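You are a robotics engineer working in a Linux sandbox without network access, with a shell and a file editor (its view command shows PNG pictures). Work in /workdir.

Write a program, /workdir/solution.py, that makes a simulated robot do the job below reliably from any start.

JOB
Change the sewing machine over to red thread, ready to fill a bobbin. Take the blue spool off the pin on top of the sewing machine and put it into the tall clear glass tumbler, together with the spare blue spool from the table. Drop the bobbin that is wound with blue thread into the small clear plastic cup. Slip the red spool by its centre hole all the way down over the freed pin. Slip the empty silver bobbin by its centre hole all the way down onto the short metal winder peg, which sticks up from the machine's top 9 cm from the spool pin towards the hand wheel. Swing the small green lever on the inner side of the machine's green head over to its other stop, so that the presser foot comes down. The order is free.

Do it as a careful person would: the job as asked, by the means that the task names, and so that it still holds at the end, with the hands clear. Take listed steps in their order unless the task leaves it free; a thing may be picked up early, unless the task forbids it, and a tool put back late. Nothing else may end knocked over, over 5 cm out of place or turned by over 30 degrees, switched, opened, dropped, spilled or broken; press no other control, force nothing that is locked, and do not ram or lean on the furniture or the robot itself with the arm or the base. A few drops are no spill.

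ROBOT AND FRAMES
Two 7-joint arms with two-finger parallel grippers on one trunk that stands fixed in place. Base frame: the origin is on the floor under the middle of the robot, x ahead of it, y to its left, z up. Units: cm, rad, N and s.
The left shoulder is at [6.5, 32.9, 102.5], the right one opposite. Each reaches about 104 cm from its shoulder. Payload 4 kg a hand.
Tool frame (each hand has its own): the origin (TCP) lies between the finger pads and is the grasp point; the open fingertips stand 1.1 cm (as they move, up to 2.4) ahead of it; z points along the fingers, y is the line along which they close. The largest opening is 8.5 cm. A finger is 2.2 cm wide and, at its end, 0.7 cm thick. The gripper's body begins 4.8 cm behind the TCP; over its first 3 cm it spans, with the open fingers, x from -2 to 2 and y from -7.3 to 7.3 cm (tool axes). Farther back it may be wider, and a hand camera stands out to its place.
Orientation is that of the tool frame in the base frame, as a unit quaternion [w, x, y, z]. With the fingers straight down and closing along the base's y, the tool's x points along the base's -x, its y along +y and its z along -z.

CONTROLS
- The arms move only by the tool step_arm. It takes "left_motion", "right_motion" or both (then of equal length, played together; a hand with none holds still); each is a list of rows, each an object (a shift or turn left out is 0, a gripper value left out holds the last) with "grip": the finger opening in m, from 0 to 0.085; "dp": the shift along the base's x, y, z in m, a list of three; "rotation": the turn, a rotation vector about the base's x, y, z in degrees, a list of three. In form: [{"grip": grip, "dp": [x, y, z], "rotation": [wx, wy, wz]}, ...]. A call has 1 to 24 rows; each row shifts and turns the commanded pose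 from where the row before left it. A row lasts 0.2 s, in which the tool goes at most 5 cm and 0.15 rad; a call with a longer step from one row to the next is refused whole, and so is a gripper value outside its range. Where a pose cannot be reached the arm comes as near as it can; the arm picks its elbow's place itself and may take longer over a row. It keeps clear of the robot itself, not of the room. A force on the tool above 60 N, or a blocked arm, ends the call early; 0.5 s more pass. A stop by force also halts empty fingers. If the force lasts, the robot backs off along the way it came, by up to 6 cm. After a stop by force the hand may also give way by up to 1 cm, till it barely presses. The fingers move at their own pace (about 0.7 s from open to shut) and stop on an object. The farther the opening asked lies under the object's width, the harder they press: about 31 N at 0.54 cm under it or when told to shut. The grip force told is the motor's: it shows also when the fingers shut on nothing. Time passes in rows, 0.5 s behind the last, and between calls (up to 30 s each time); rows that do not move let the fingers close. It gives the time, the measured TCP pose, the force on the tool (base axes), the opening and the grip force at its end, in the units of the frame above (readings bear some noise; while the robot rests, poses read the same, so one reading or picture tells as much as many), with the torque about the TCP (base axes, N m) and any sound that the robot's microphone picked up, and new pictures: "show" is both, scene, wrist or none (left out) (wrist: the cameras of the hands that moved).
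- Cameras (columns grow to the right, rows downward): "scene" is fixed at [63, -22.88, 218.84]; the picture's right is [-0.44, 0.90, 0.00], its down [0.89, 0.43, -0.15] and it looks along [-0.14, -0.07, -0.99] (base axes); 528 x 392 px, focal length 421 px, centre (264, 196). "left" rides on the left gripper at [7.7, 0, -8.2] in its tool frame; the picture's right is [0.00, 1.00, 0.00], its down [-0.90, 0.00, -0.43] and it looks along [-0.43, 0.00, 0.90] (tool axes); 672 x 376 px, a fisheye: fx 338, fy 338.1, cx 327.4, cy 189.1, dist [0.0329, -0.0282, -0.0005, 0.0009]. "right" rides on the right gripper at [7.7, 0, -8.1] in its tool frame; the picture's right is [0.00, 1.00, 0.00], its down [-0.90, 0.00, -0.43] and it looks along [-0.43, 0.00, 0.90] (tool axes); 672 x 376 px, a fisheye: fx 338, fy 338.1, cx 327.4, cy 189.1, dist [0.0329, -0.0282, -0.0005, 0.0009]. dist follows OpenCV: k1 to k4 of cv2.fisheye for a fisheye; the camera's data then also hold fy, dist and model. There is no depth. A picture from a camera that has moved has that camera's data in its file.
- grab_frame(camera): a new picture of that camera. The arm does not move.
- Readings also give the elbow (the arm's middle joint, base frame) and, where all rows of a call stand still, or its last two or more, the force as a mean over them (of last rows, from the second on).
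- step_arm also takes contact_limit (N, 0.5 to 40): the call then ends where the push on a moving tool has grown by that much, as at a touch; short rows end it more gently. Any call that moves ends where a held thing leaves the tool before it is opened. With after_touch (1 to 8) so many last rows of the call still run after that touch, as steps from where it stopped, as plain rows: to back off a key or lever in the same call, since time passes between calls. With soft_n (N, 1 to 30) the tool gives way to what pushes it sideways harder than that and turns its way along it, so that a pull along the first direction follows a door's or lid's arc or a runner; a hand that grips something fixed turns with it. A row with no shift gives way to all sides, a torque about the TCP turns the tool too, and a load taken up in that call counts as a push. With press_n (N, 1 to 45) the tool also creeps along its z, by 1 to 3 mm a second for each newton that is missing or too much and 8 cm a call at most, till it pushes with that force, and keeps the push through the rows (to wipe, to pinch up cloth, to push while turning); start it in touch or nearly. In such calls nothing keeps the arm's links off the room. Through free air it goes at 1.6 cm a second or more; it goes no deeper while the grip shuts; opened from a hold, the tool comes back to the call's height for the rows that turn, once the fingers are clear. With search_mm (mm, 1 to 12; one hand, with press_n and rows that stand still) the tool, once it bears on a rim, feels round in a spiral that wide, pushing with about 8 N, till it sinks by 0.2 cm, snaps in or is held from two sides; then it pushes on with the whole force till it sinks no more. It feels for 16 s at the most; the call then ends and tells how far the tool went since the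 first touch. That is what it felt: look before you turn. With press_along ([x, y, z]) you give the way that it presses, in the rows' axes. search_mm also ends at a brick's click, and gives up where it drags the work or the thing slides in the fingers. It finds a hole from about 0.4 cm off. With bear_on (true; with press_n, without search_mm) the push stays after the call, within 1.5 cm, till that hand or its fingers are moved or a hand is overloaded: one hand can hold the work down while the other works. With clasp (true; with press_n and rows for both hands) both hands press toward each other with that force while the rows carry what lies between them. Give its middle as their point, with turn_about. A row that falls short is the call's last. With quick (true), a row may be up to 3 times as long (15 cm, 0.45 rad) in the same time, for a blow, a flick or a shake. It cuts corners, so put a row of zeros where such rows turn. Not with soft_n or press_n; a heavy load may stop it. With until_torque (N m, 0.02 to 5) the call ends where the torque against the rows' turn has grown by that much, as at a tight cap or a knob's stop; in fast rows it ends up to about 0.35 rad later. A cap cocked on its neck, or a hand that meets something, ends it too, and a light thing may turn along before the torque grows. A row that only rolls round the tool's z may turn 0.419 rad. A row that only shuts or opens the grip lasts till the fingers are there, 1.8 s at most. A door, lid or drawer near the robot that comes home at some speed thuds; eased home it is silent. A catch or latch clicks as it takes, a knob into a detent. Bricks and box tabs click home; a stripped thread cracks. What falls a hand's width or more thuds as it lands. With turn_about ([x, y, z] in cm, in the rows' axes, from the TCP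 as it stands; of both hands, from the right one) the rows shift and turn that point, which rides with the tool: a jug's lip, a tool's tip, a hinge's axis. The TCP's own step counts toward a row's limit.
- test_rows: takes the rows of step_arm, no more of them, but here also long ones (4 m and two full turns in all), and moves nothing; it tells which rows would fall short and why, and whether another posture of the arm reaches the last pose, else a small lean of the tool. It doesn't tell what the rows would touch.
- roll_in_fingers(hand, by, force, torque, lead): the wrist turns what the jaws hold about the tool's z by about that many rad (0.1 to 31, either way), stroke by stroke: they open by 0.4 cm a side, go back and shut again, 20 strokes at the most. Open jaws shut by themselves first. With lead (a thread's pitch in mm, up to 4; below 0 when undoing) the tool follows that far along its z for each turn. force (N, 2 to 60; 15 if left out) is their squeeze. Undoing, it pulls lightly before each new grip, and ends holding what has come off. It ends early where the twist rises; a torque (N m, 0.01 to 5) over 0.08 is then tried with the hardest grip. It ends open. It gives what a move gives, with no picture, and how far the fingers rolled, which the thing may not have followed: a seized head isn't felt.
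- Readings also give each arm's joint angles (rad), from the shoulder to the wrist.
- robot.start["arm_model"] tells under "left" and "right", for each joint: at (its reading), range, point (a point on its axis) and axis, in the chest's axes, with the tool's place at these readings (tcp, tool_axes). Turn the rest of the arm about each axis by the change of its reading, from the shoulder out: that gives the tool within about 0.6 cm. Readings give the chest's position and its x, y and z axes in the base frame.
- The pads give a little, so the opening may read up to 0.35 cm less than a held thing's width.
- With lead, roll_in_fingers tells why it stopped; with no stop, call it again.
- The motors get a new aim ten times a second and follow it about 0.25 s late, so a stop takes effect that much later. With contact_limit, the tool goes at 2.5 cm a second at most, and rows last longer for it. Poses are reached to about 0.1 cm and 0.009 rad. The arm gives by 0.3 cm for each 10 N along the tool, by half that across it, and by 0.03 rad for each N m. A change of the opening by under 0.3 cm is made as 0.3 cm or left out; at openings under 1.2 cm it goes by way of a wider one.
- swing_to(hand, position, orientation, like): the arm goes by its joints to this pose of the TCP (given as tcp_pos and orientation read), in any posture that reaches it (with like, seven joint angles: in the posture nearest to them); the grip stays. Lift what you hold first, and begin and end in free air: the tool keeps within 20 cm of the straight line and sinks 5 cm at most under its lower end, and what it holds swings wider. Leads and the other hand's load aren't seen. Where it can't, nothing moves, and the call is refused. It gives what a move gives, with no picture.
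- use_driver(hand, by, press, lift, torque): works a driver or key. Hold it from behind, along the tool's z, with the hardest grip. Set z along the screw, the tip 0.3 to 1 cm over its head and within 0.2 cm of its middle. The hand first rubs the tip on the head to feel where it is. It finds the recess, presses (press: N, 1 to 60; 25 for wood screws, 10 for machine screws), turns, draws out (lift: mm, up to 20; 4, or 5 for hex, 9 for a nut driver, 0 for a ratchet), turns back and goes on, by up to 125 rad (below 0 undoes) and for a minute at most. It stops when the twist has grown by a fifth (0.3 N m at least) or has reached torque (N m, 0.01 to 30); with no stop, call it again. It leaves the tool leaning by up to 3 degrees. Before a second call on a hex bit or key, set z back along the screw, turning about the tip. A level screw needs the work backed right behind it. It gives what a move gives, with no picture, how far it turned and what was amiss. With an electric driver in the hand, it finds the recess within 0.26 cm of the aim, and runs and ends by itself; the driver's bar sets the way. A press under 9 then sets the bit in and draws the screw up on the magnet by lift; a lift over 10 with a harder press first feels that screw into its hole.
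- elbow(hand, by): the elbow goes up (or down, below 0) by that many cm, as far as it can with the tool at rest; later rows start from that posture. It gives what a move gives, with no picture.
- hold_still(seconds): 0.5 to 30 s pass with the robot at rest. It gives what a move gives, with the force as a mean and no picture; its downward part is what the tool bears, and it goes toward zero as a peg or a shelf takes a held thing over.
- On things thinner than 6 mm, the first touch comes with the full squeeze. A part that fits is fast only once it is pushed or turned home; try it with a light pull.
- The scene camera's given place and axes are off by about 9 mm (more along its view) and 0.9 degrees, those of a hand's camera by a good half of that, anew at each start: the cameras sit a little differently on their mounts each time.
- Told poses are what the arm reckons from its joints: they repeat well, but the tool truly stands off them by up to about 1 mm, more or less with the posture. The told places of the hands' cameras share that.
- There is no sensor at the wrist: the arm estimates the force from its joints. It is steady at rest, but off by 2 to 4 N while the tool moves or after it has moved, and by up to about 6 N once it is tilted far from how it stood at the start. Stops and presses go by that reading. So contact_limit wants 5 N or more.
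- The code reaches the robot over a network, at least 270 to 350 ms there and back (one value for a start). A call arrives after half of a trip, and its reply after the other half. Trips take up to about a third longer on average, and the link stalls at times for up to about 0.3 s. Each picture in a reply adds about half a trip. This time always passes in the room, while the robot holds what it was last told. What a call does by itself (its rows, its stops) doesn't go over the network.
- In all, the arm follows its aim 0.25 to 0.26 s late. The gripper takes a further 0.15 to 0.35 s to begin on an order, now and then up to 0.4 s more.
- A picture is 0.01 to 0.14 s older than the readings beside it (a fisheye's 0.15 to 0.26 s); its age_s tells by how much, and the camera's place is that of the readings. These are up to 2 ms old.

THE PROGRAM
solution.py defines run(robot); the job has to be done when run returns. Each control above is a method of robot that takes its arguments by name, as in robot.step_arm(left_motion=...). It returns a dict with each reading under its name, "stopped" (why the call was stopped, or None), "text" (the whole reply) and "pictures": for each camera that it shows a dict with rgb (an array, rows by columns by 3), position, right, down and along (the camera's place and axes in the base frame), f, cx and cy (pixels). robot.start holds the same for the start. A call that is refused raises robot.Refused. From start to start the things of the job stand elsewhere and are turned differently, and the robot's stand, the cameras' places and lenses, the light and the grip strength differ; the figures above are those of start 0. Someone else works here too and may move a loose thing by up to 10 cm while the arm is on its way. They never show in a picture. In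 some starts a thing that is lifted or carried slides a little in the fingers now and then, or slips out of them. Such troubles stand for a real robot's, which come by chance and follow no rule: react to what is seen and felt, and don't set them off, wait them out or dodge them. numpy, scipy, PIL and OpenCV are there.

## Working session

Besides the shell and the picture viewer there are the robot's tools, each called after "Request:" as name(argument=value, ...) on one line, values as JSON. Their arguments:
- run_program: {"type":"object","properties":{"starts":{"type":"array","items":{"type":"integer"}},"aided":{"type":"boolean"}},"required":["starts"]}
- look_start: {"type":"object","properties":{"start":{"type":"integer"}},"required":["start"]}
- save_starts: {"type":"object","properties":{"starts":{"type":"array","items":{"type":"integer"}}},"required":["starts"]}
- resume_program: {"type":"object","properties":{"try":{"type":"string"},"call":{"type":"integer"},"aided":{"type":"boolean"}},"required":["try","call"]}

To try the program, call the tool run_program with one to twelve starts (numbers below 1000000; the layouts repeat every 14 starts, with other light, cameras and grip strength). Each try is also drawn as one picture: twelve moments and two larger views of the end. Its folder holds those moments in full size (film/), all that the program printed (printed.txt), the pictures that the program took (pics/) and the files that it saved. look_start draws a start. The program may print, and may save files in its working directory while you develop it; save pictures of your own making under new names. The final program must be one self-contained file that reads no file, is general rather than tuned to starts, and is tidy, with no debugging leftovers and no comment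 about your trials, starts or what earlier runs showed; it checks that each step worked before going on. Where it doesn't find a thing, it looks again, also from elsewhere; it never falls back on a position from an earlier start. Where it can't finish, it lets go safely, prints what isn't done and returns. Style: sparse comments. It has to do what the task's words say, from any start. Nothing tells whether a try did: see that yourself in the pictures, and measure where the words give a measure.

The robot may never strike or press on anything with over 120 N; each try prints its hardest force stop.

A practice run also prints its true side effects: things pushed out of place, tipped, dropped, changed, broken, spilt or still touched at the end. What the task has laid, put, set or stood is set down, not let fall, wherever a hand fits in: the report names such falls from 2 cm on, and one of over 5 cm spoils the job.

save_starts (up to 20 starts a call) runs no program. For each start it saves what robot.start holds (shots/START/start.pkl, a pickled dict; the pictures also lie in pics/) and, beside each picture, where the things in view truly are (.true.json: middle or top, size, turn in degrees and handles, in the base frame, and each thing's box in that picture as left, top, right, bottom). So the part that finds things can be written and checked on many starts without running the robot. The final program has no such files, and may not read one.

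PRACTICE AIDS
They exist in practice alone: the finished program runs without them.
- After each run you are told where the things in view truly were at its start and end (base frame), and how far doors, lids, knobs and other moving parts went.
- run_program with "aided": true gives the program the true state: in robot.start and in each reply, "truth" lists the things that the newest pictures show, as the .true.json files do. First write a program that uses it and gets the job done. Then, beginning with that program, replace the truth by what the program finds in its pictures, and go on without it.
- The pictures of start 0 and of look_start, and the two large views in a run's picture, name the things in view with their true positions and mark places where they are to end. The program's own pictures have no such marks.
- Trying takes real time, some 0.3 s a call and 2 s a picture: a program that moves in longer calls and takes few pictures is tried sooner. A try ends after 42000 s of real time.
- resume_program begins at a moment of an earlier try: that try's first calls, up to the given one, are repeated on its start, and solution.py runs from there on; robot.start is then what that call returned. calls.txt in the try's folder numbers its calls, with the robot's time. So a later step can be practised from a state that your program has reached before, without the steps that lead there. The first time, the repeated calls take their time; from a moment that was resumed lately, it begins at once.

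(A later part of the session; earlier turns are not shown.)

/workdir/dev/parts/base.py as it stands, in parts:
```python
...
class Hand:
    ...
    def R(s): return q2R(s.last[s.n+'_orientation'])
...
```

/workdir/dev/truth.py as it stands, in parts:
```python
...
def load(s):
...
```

View /workdir/dev/z.png

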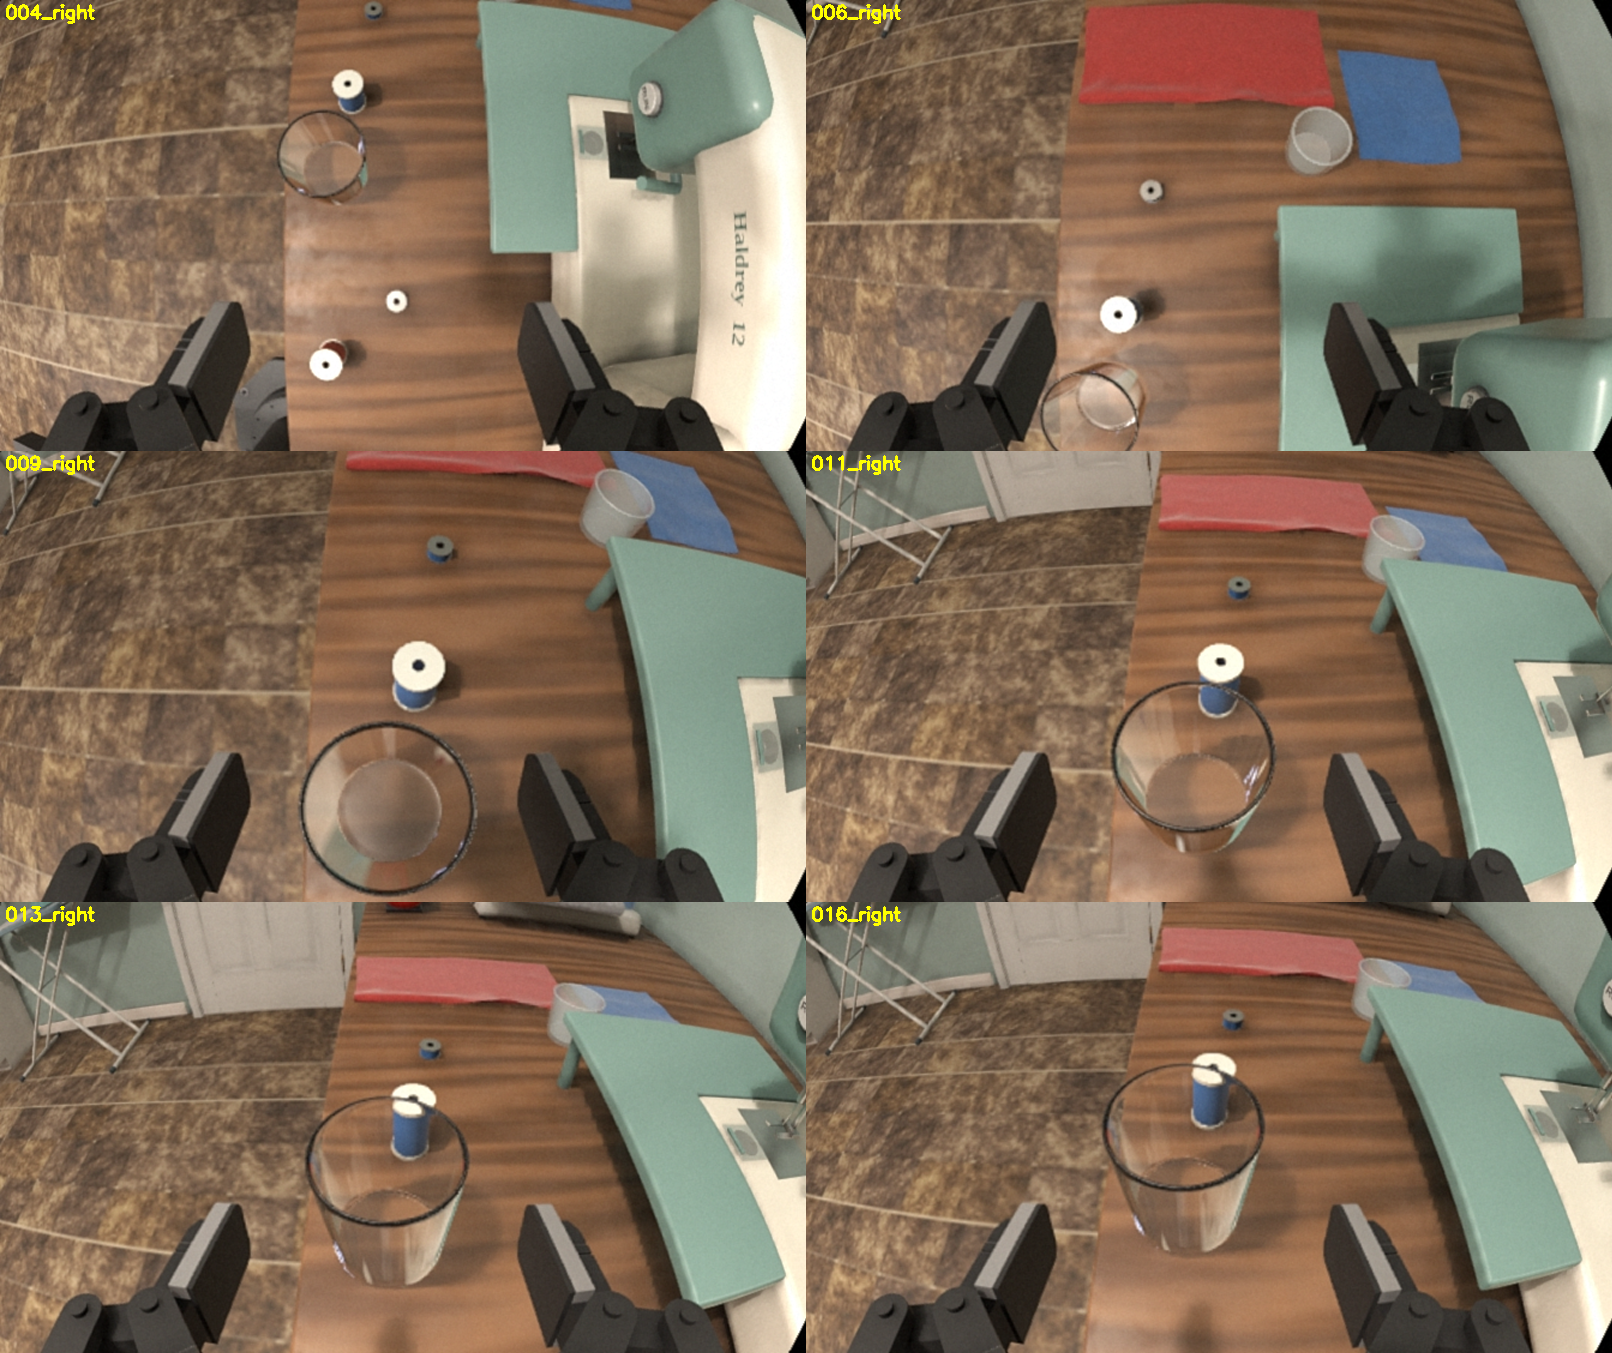

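View /workdir/dev/z2.png

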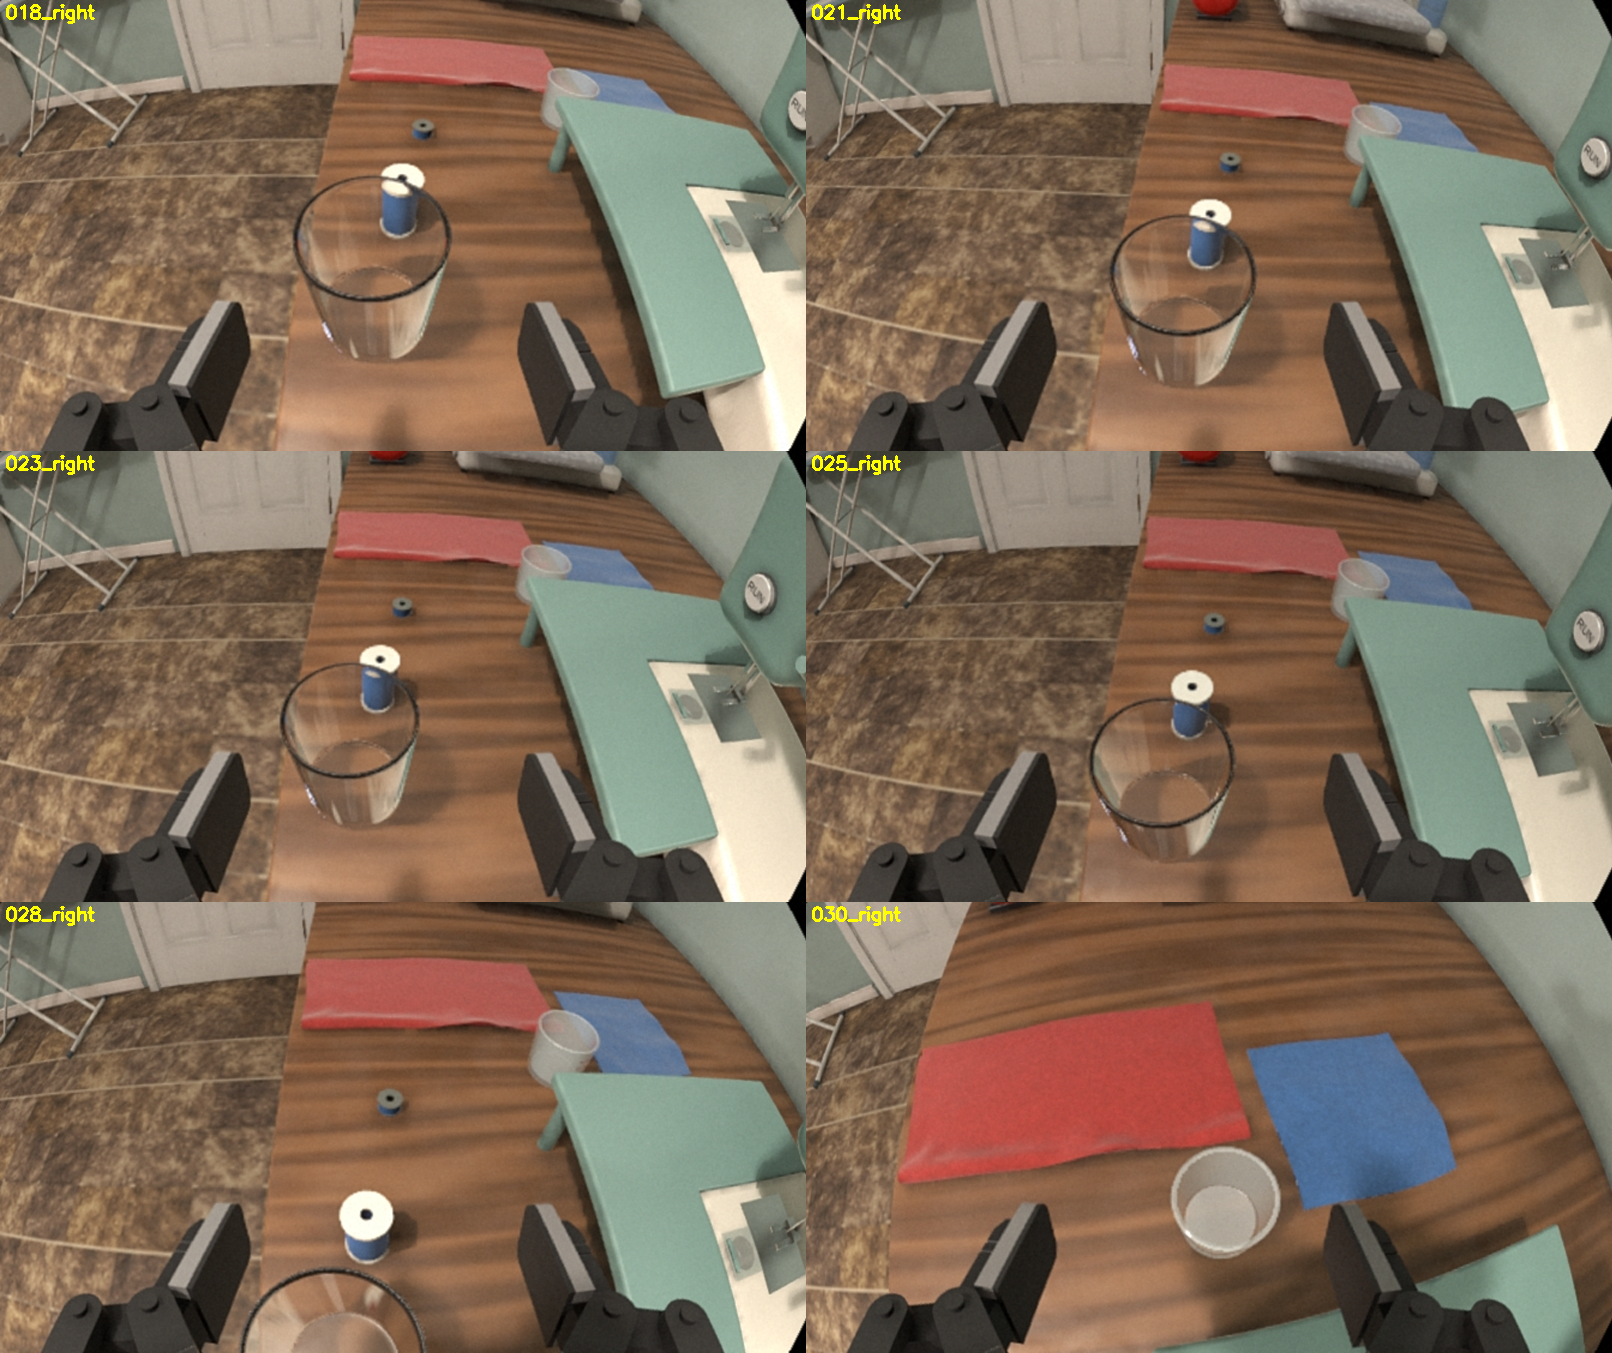

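View /workdir/dev/z3.png

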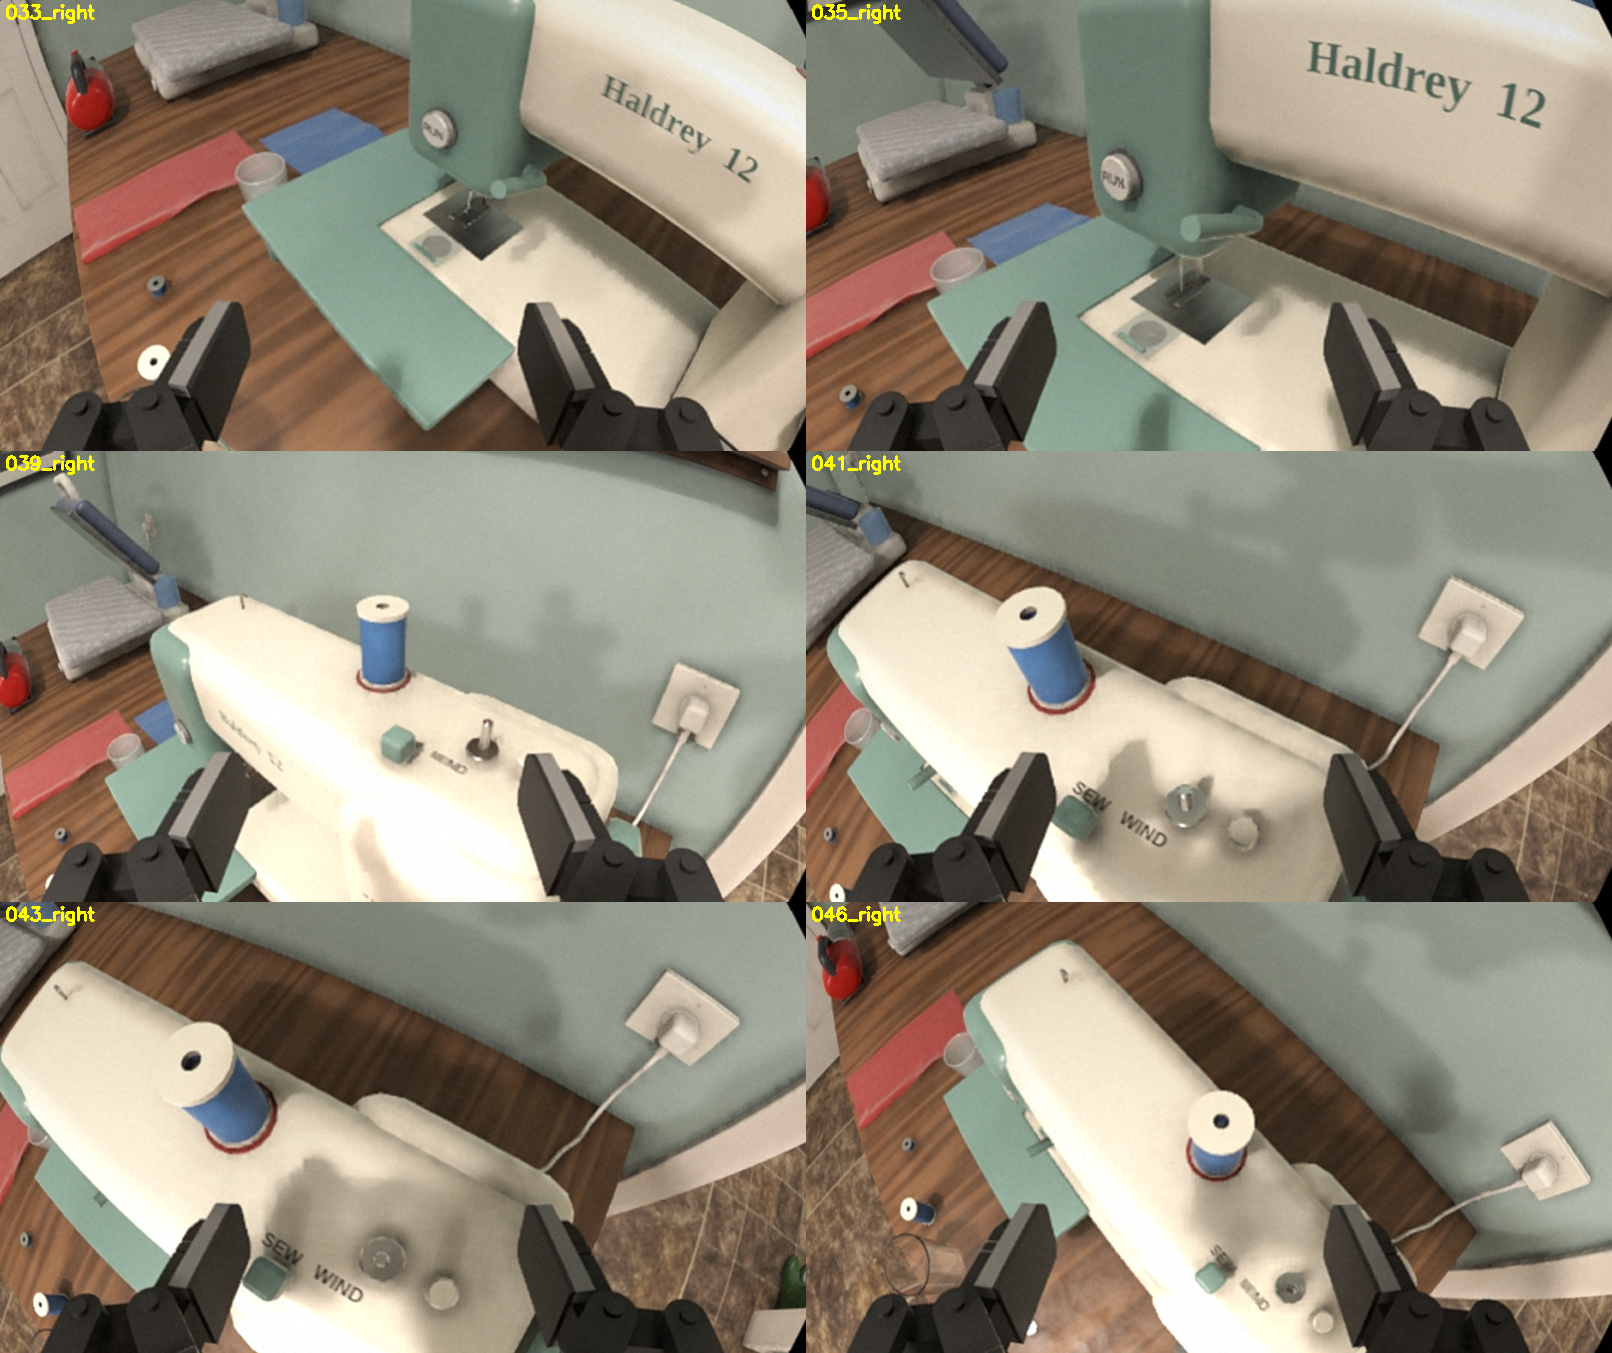

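View /workdir/dev/z4.png

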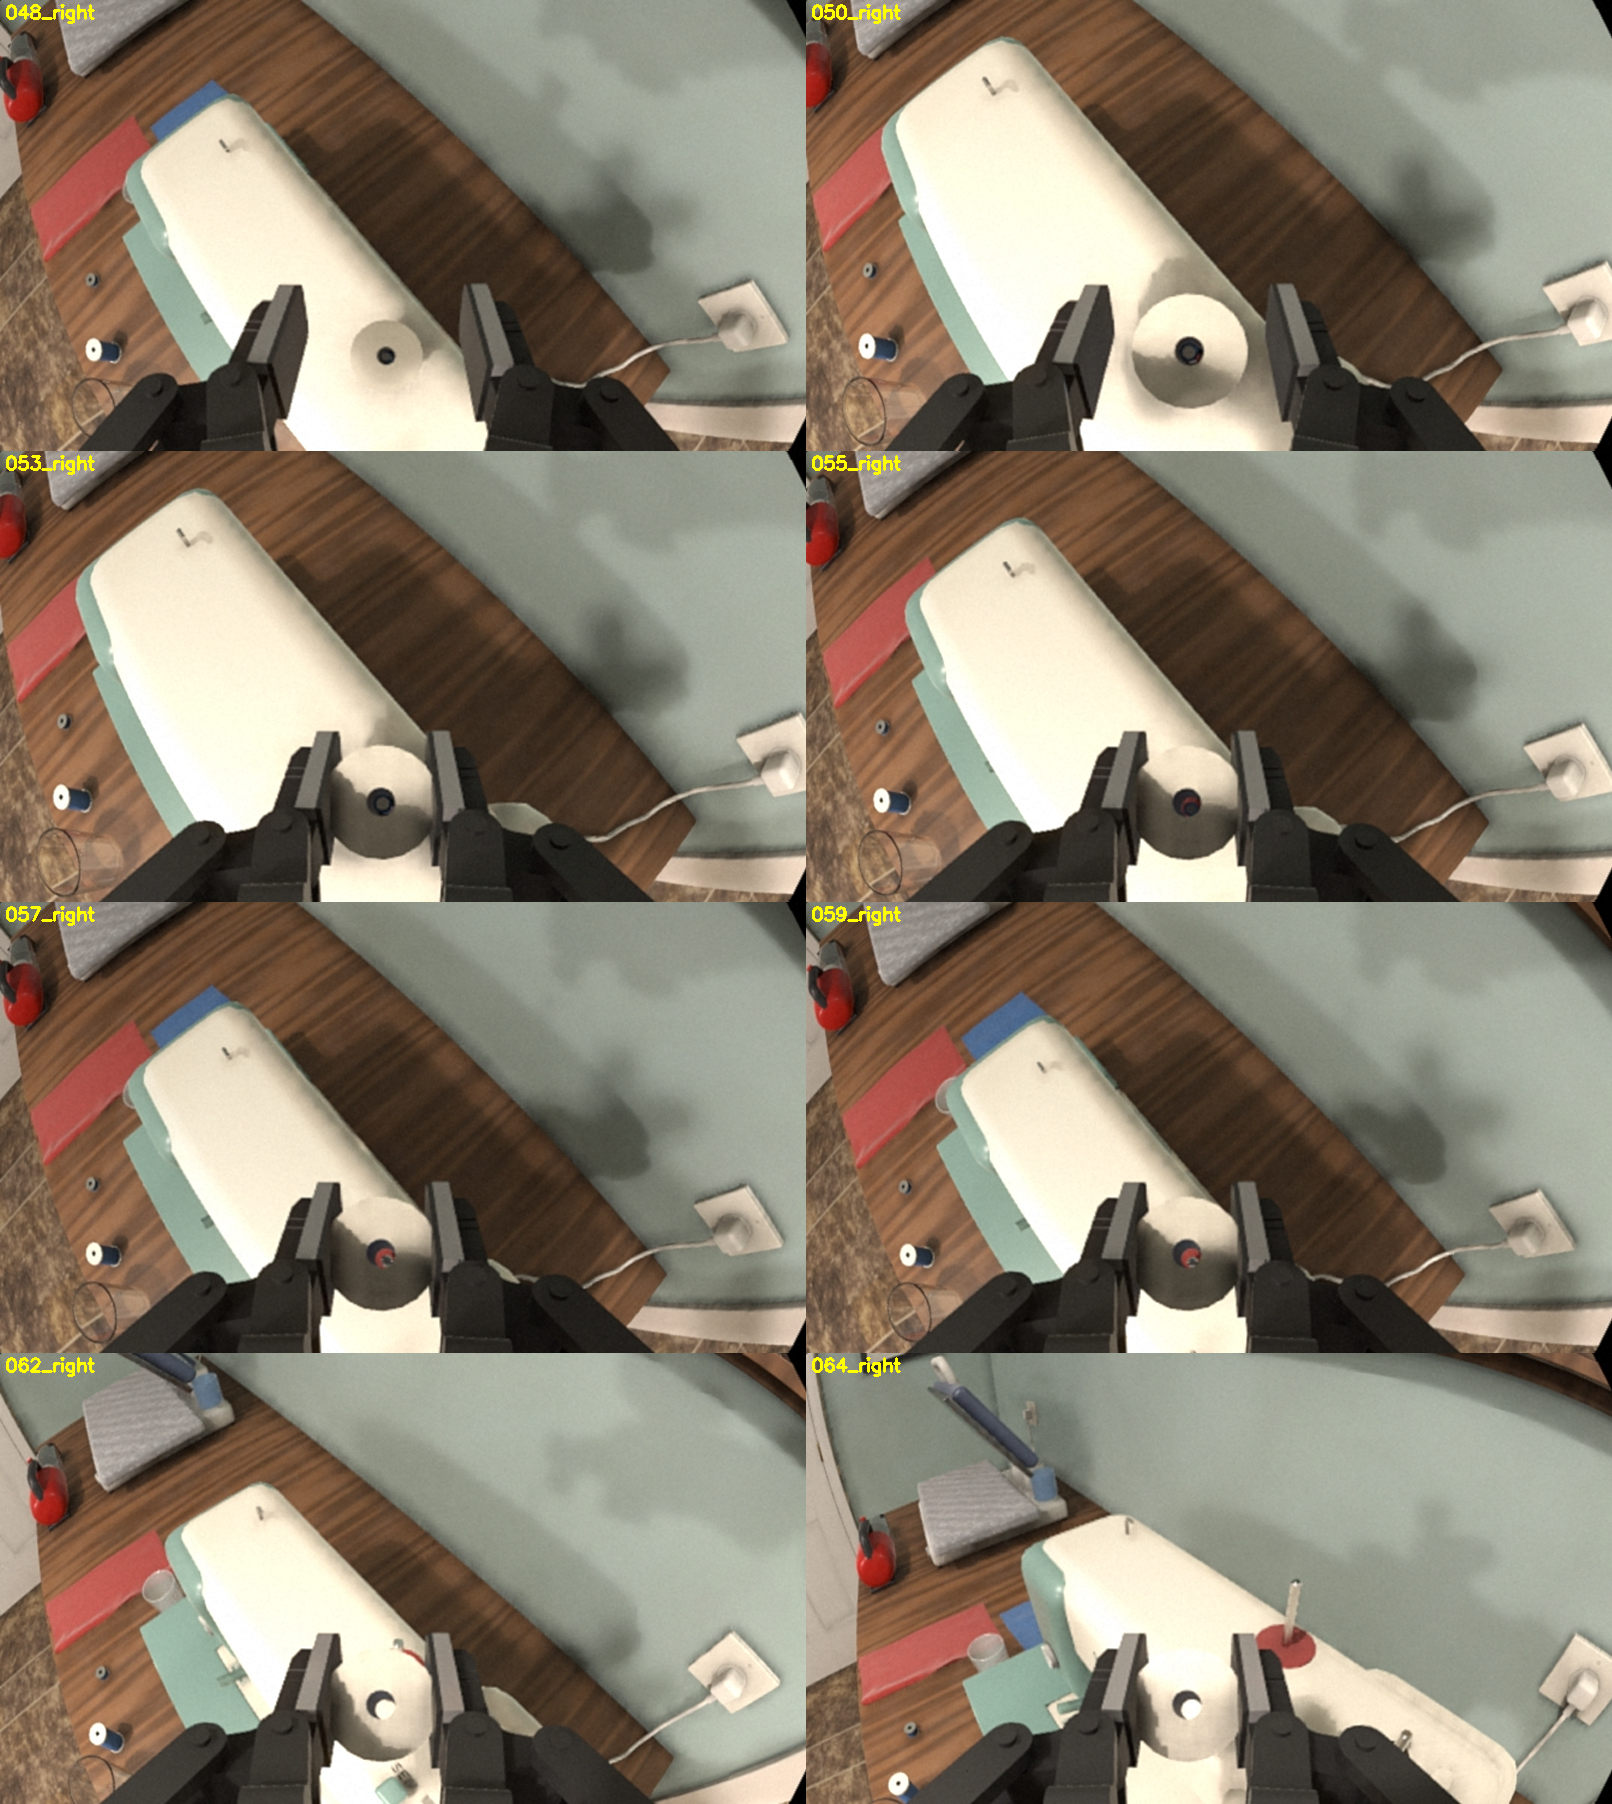

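```bash
cd /workdir; cat runs/004_start4/pics/009_right.json; echo; cat > dev/cam.py <<'E'
import numpy as np, cv2, json
from scipy.spatial.transform import Rotation as Rot
from scipy.optimize import least_squares
np.set_printoptions(precision=2, suppress=True, linewidth=160)
class Pic:
    def __init__(s,f,off=np.zeros(6)):
        s.d=d=json.load(open(f[:-4]+'.json')); s.im=cv2.imread(f)
        s.C0=np.array(d['position']); s.R0=Rot.from_matrix(np.array([d['right'],d['down'],d['along']]).T).as_matrix(); s.set(off)
    def set(s,off):
        s.C=s.C0+s.R0@off[:3]; s.R=s.R0@Rot.from_rotvec(off[3:]).as_matrix(); return s
    def proj(s,P):
        X=(np.asarray(P,float)-s.C)@s.R; d=s.d
        if 'dist' not in d: return np.stack([d['f']*X[...,0]/X[...,2]+d['cx'],d['f']*X[...,1]/X[...,2]+d['cy']],-1)
        r=np.hypot(X[...,0],X[...,1])+1e-9; t=np.arctan2(r,X[...,2]);k=d['dist'];t2=t*t
        m=t*(1+t2*(k[0]+t2*(k[1]+t2*(k[2]+t2*k[3]))))/r
        return np.stack([d['f']*m*X[...,0]+d['cx'],d['fy']*m*X[...,1]+d['cy']],-1)
    def ray(s,uv):
        d=s.d;uv=np.asarray(uv,float);x=(uv[...,0]-d['cx'])/d['f'];y=(uv[...,1]-d['cy'])/d.get('fy',d['f'])
        if 'dist' not in d: v=np.stack([x,y,x*0+1],-1)
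        else:
            td=np.hypot(x,y)+1e-9;t=td.copy();k=d['dist']
            for _ in range(15): t2=t*t;t=td/(1+t2*(k[0]+t2*(k[1]+t2*(k[2]+t2*k[3]))))
            v=np.stack([np.sin(t)*x/td,np.sin(t)*y/td,np.cos(t)],-1)
        v=v@s.R.T; return v/np.linalg.norm(v,axis=-1,keepdims=True)
    def hit(s,uv,val,ax=2):
        v=s.ray(uv);return s.C+v*((val-s.C[ax])/v[...,ax])[...,None]
    def ortho(s,c,e1,e2,half,res):
        a=np.arange(-half[0],half[0]+1e-6,res);b=np.arange(-half[1],half[1]+1e-6,res)
        P=np.array(c)+a[None,:,None]*np.array(e1)+b[:,None,None]*np.array(e2)
        uv=s.proj(P).astype(np.float32)
        return cv2.remap(s.im,uv[...,0],uv[...,1],cv2.INTER_CUBIC)
def tri(obs):
    A=np.zeros((3,3));b=np.zeros(3)
    for p,uv in obs:
        v=p.ray(np.array(uv,float));M=np.eye(3)-np.outer(v,v);A+=M;b+=M@p.C
    X=np.linalg.solve(A,b);return X,[np.linalg.norm(p.proj(X)-uv) for p,uv in obs]
E
cat > dev/cal4.py <<'E'
import sys;sys.path.insert(0,'/workdir/dev')
from cam import *
P={n:Pic(f'/workdir/runs/004_start4/pics/{n:03d}_right.png') for n in [4,6,9,11,13,16,18,21,23,25,28,30,33,35,39,41,43,46,48,50,53,55,57,59,62,64]}
def hole(p,X):
    uv=p.proj(X);g=cv2.cvtColor(p.im,6).astype(float)
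    gs=cv2.GaussianBlur(g,(0,0),2)-cv2.GaussianBlur(g,(0,0),5)
    u,v=uv.round().astype(int);w=gs[v-12:v+13,u-12:u+13];j,i=np.unravel_index(w.argmin(),w.shape);u+=i-12;v+=j-12
    r=int(338*0.8/np.linalg.norm(X-p.C)*0.8)+1
    w=g[v-r:v+r+1,u-r:u+r+1];yy,xx=np.mgrid[-r:r+1,-r:r+1]
    m=np.clip((np.percentile(w,75)*0.8-w)/(np.percentile(w,75)*0.35),0,1)*(np.hypot(xx,yy)<=r)
    return np.array([u+(m*xx).sum()/m.sum(),v+(m*yy).sum()/m.sum()])
obs=[]
for n in [4,6,9,11,25,28]: obs.append((n,np.array([72,-24.5,85.])))
for n in [4]: obs.append((n,np.array([44.2,-22.6,85.])))
for n in [39,41,43,46,48]: obs.append((n,np.array([47,-57,114.])))
obs=[(n,X,hole(P[n],X)) for n,X in obs]
f=lambda o:np.concatenate([P[n].set(o).proj(X)-uv for n,X,uv in obs])
r=least_squares(f,np.zeros(6));OFF=r.x
for p in P.values():p.set(OFF)
if __name__=='__main__':
    print(f(np.zeros(6)).reshape(-1,2).T);print(r.x[:3],np.degrees(r.x[3:]));print(r.fun.reshape(-1,2).T)
E
python3 dev/cal4.py
```

```text
{"position": [63.37, -22.66, 107.17], "right": [0.0059, -1.0, -0.0003], "down": [-0.9431, -0.0055, -0.3324], "along": [0.3324, 0.0022, -0.9431], "f": 338.0, "cx": 327.4, "cy": 189.1, "fy": 338.1, "dist": [0.0329, -0.0282, -0.0005, 0.0009], "model": "fisheye", "age_s": 0.204}
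[[ 2.7   3.1   5.97  5.84  4.61  5.72  2.62  7.48  7.05  7.05  7.82  8.06]
 [-0.73 -0.18  0.07  0.58  0.44  0.23  0.29  0.34 -1.61 -2.47 -0.88  0.67]]
[ 0.46 -0.03 -0.18] [-0.06 -0.09  0.23]
[[-0.88 -0.13 -0.2   0.52  0.04  0.1  -0.07  1.24  0.16 -0.58 -0.17 -0.07]
 [-0.11 -0.49  0.11  0.58  0.38 -0.22 -0.26  0.89  0.2  -0.08 -0.72 -0.24]]
```

```bash
cd /workdir; cat > dev/geo.py <<'E'
from cal4 import *
O=np.array([47,-57,0.])
def view(p,c,e1,e2,half,res,step=1,label=''):
    im=p.ortho(O+np.array(c),e1,e2,half,res)
    c=np.array(c,float);e1=np.array(e1,float);e2=np.array(e2,float)
    for ax,(e,h) in enumerate(zip((e1,e2),half)):
        c0=c@e
        for v in np.arange(np.ceil((c0-h)/step)*step,c0+h,step):
            k=int(round((v-c0+h)/res)); val=v*np.sign(e.sum())
            if ax==0: cv2.line(im,(k,0),(k,10),(0,255,255),1);im[::6,min(k,im.shape[1]-1)]=(0,0,255);cv2.putText(im,'%g'%round(val,2),(k+2,20),0,0.4,(255,0,255),1)
            else: cv2.line(im,(0,k),(10,k),(0,255,255),1);im[min(k,im.shape[0]-1),::6]=(0,0,255);cv2.putText(im,'%g'%round(val,2),(10,k-2),0,0.4,(255,0,255),1)
    cv2.putText(im,label,(40,im.shape[0]-8),0,0.5,(255,0,0),2)
    return im
def side(p,c,half,res,step=1,label=''):
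    v=O+np.array(c)-p.C;v[2]=0;v/=np.linalg.norm(v);e1=np.array([v[1],-v[0],0])
    im=p.ortho(O+np.array(c),e1,[0,0,-1],half,res)
    for a in np.arange(-np.floor(half[0]/step)*step,half[0],step):
        k=int(round((a+half[0])/res));im[::6,min(k,im.shape[1]-1)]=(0,0,255);cv2.putText(im,'%g'%round(a,2),(k+2,20),0,0.4,(255,0,255),1)
    for z in np.arange(np.ceil((c[2]-half[1])/step)*step,c[2]+half[1],step):
        k=int(round((c[2]-z+half[1])/res));im[min(k,im.shape[0]-1),::6]=(0,0,255);cv2.putText(im,'%g'%round(z,2),(4,k-2),0,0.4,(255,0,255),1)
    cv2.putText(im,label,(40,im.shape[0]-8),0,0.5,(255,0,0),2)
    return im
def save(ims,cols,f='/workdir/dev/z.png'):
    H=max(i.shape[0] for i in ims);W=max(i.shape[1] for i in ims)
    ims=[cv2.copyMakeBorder(i,0,H-i.shape[0]+3,0,W-i.shape[1]+3,0) for i in ims]
    while len(ims)%cols: ims.append(np.zeros_like(ims[0]))
    cv2.imwrite(f,np.vstack([np.hstack(ims[k:k+cols]) for k in range(0,len(ims),cols)]))
X,Y,Z=np.eye(3)
if __name__=='__main__':
  save([side(P[64],[0,0,111.5],(3,3),.012,label='pin'),side(P[39],[-8.5,2,110.5],(2,2),.008,.5,'peg'),side(P[41],[-8.5,2,110.5],(2,2),.008,.5,'peg'),
  view(P[43],[-9.5,2,109.4],X,-Y,(3,3),.012,1,'winder'),view(P[50],[0,0,114],X,-Y,(2,2),.008,.5,'spool top'),side(P[39],[0,0,111.5],(3,3),.012,label='spool'),
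  view(P[9],[16.7,34.2,89.2],X,-Y,(5,5),.02,1,'rim'),view(P[9],[16.7,34.2,81.5],X,-Y,(5,5),.02,1,'floor'),side(P[18],[16.7,34.2,84.5],(6,6),.024,label='tumbler')],3)
E
cd dev; python3 geo.py
```

```text
(no output)
```

View /workdir/dev/z.png

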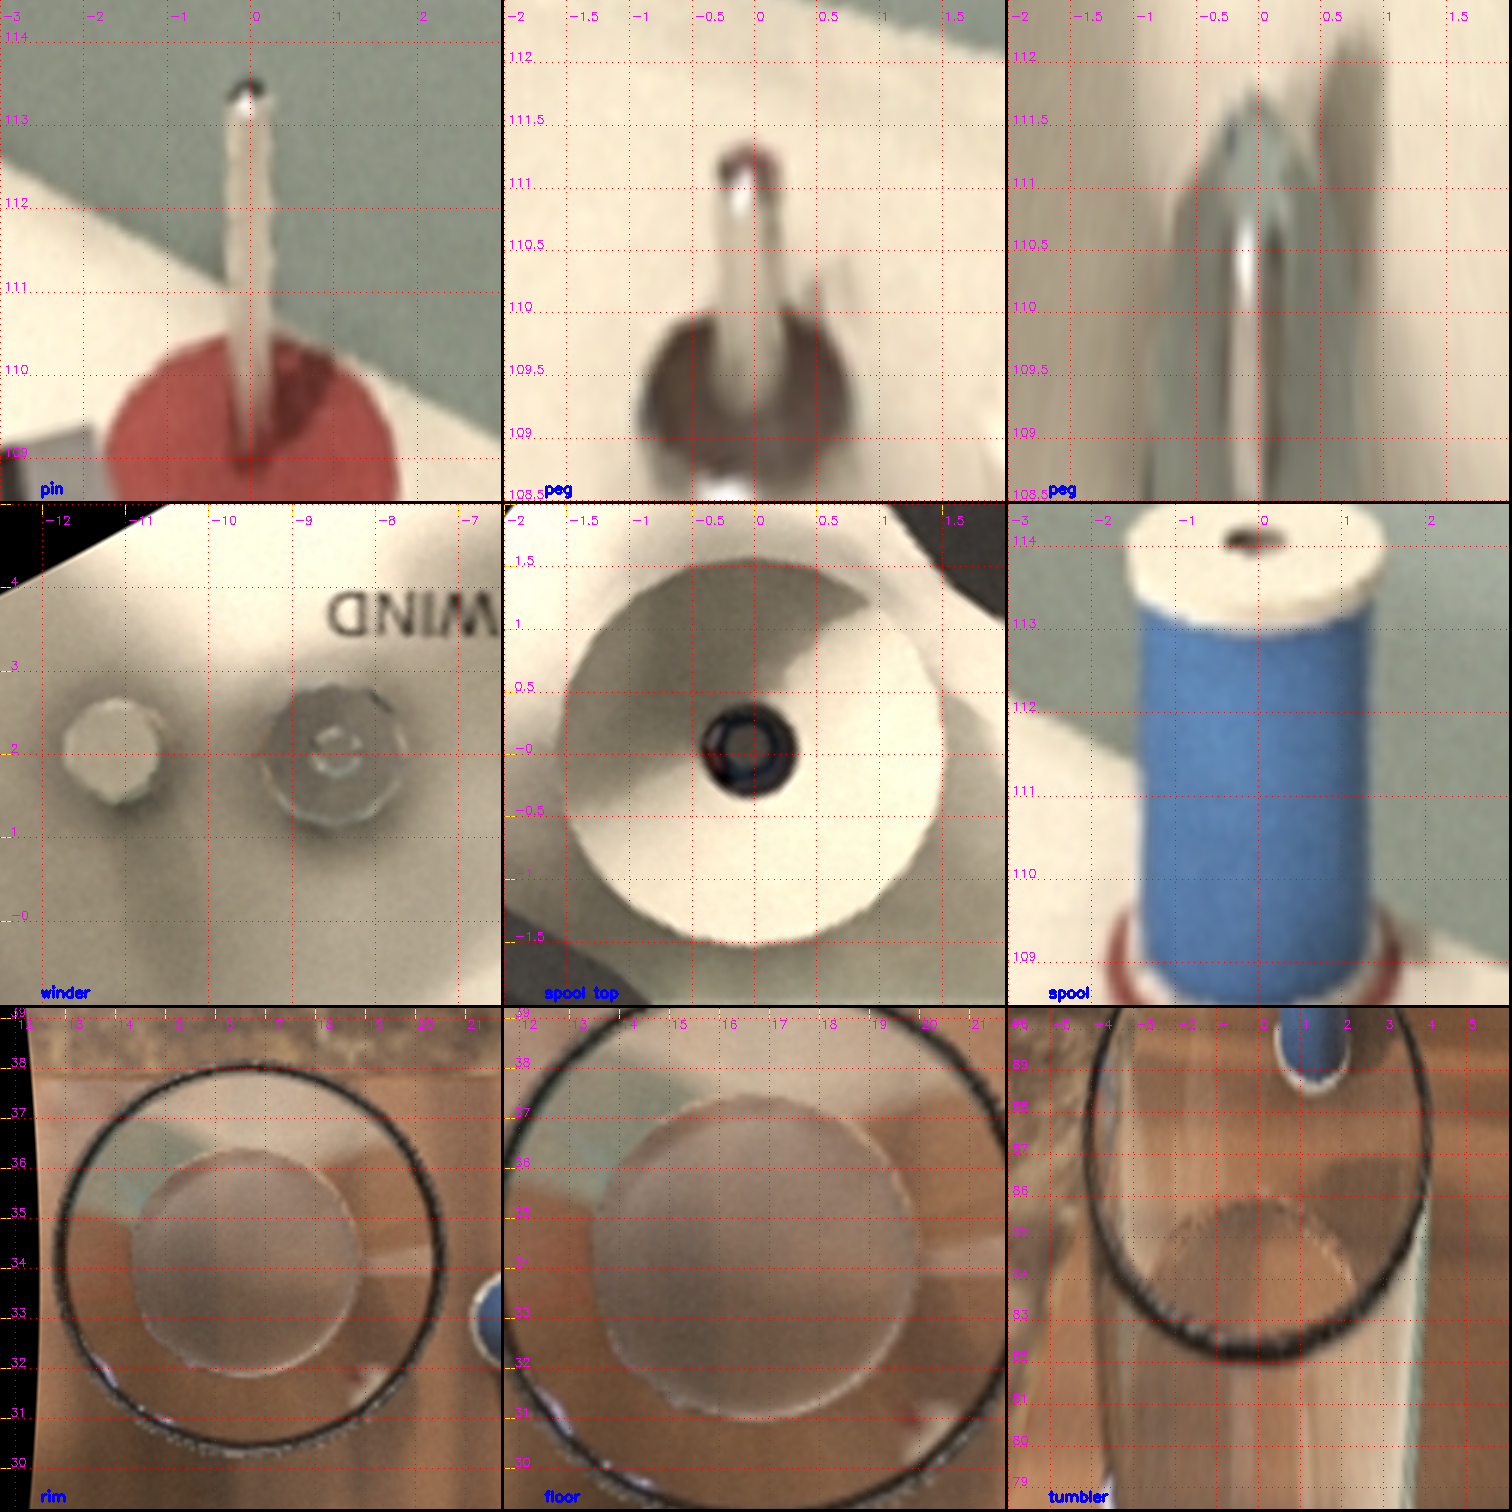

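```bash
cd /workdir/dev; cat > g2.py <<'E'
from geo import *
Q={n:Pic(f'/workdir/runs/003_start4/pics/{n:03d}_right.png',OFF) for n in [14,17,19,22,24,26]}
save([view(P[35],[12.5,8,98],-Y,-Z,(5,4),.016,1,'lever x=12.5'),view(P[33],[12.5,8,98],-Y,-Z,(5,4),.016,1,'lever x=12.5'),
view(P[4],[14,8,98.2],-X,Y,(5,4),.016,1,'lever z=98.2'),view(P[35],[15,8.5,100],-X,-Z,(10,8),.032,1,'y=8.5'),
view(P[4],[18,12,87],-X,Y,(15,12),.048,2,'z=87'),view(P[6],[28,12,87],-X,Y,(15,12),.048,2,'z=87')],2)
print('lever tip',tri([(P[33],(498/1.2,188/1.2)),(P[35],((1190-806)/1.2,230/1.2)),(P[4],(640/1.2,184/1.2))])[0]-O)
print('ext corner near',tri([(P[33],(427/1.2,427/1.2)),(P[4],(492/1.2,251/1.2)),(P[18],(665/1.2,390/1.2))])[0]-O)
print('ext corner far',tri([(P[33],(244/1.2,206/1.2)),(P[6],((1280-806)/1.2,207/1.2)),(P[18],(558/1.2,99/1.2)),(P[9],(609/1.2,(538-451)/1.2))])[0]-O)
print('ext corner in',tri([(P[33],(380/1.2,228/1.2)),(P[4],(568/1.2,96/1.2)),(P[18],(687/1.2,185/1.2))])[0]-O)
print('ext corner near in',tri([(P[33],(513/1.2,350/1.2)),(P[4],(577/1.2,249/1.2)),(P[18],(763/1.2,369/1.2))])[0]-O)
print('post',tri([(P[43],(441/1.2,(1293-902)/1.2)),(P[41],((1243-806)/1.2,(829-451)/1.2)),(Q[19],(728/1.2,278/1.2))])[0]-O)
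print('slider',tri([(P[39],(398/1.2,(740-451)/1.2)),(P[43],(262/1.2,(1279-902)/1.2)),(Q[19],(668/1.2,264/1.2))])[0]-O)
print('hook',tri([(P[39],(243/1.2,(596-451)/1.2)),(P[43],(56/1.2,(987-902)/1.2)),(P[50],((986-806)/1.2,79/1.2))])[0]-O)
E
python3 g2.py
```

```text
lever tip [12.35 10.96 98.97]
ext corner near [ 8.14 18.84 86.85]
ext corner far [33.79 18.73 87.18]
ext corner in [23.06 10.53 87.58]
ext corner near in [ 8.05 10.58 87.19]
post [-10.98   2.04 110.13]
slider [ -5.21   4.96 110.21]
hook [ 16.72  -0.07 110.37]
```

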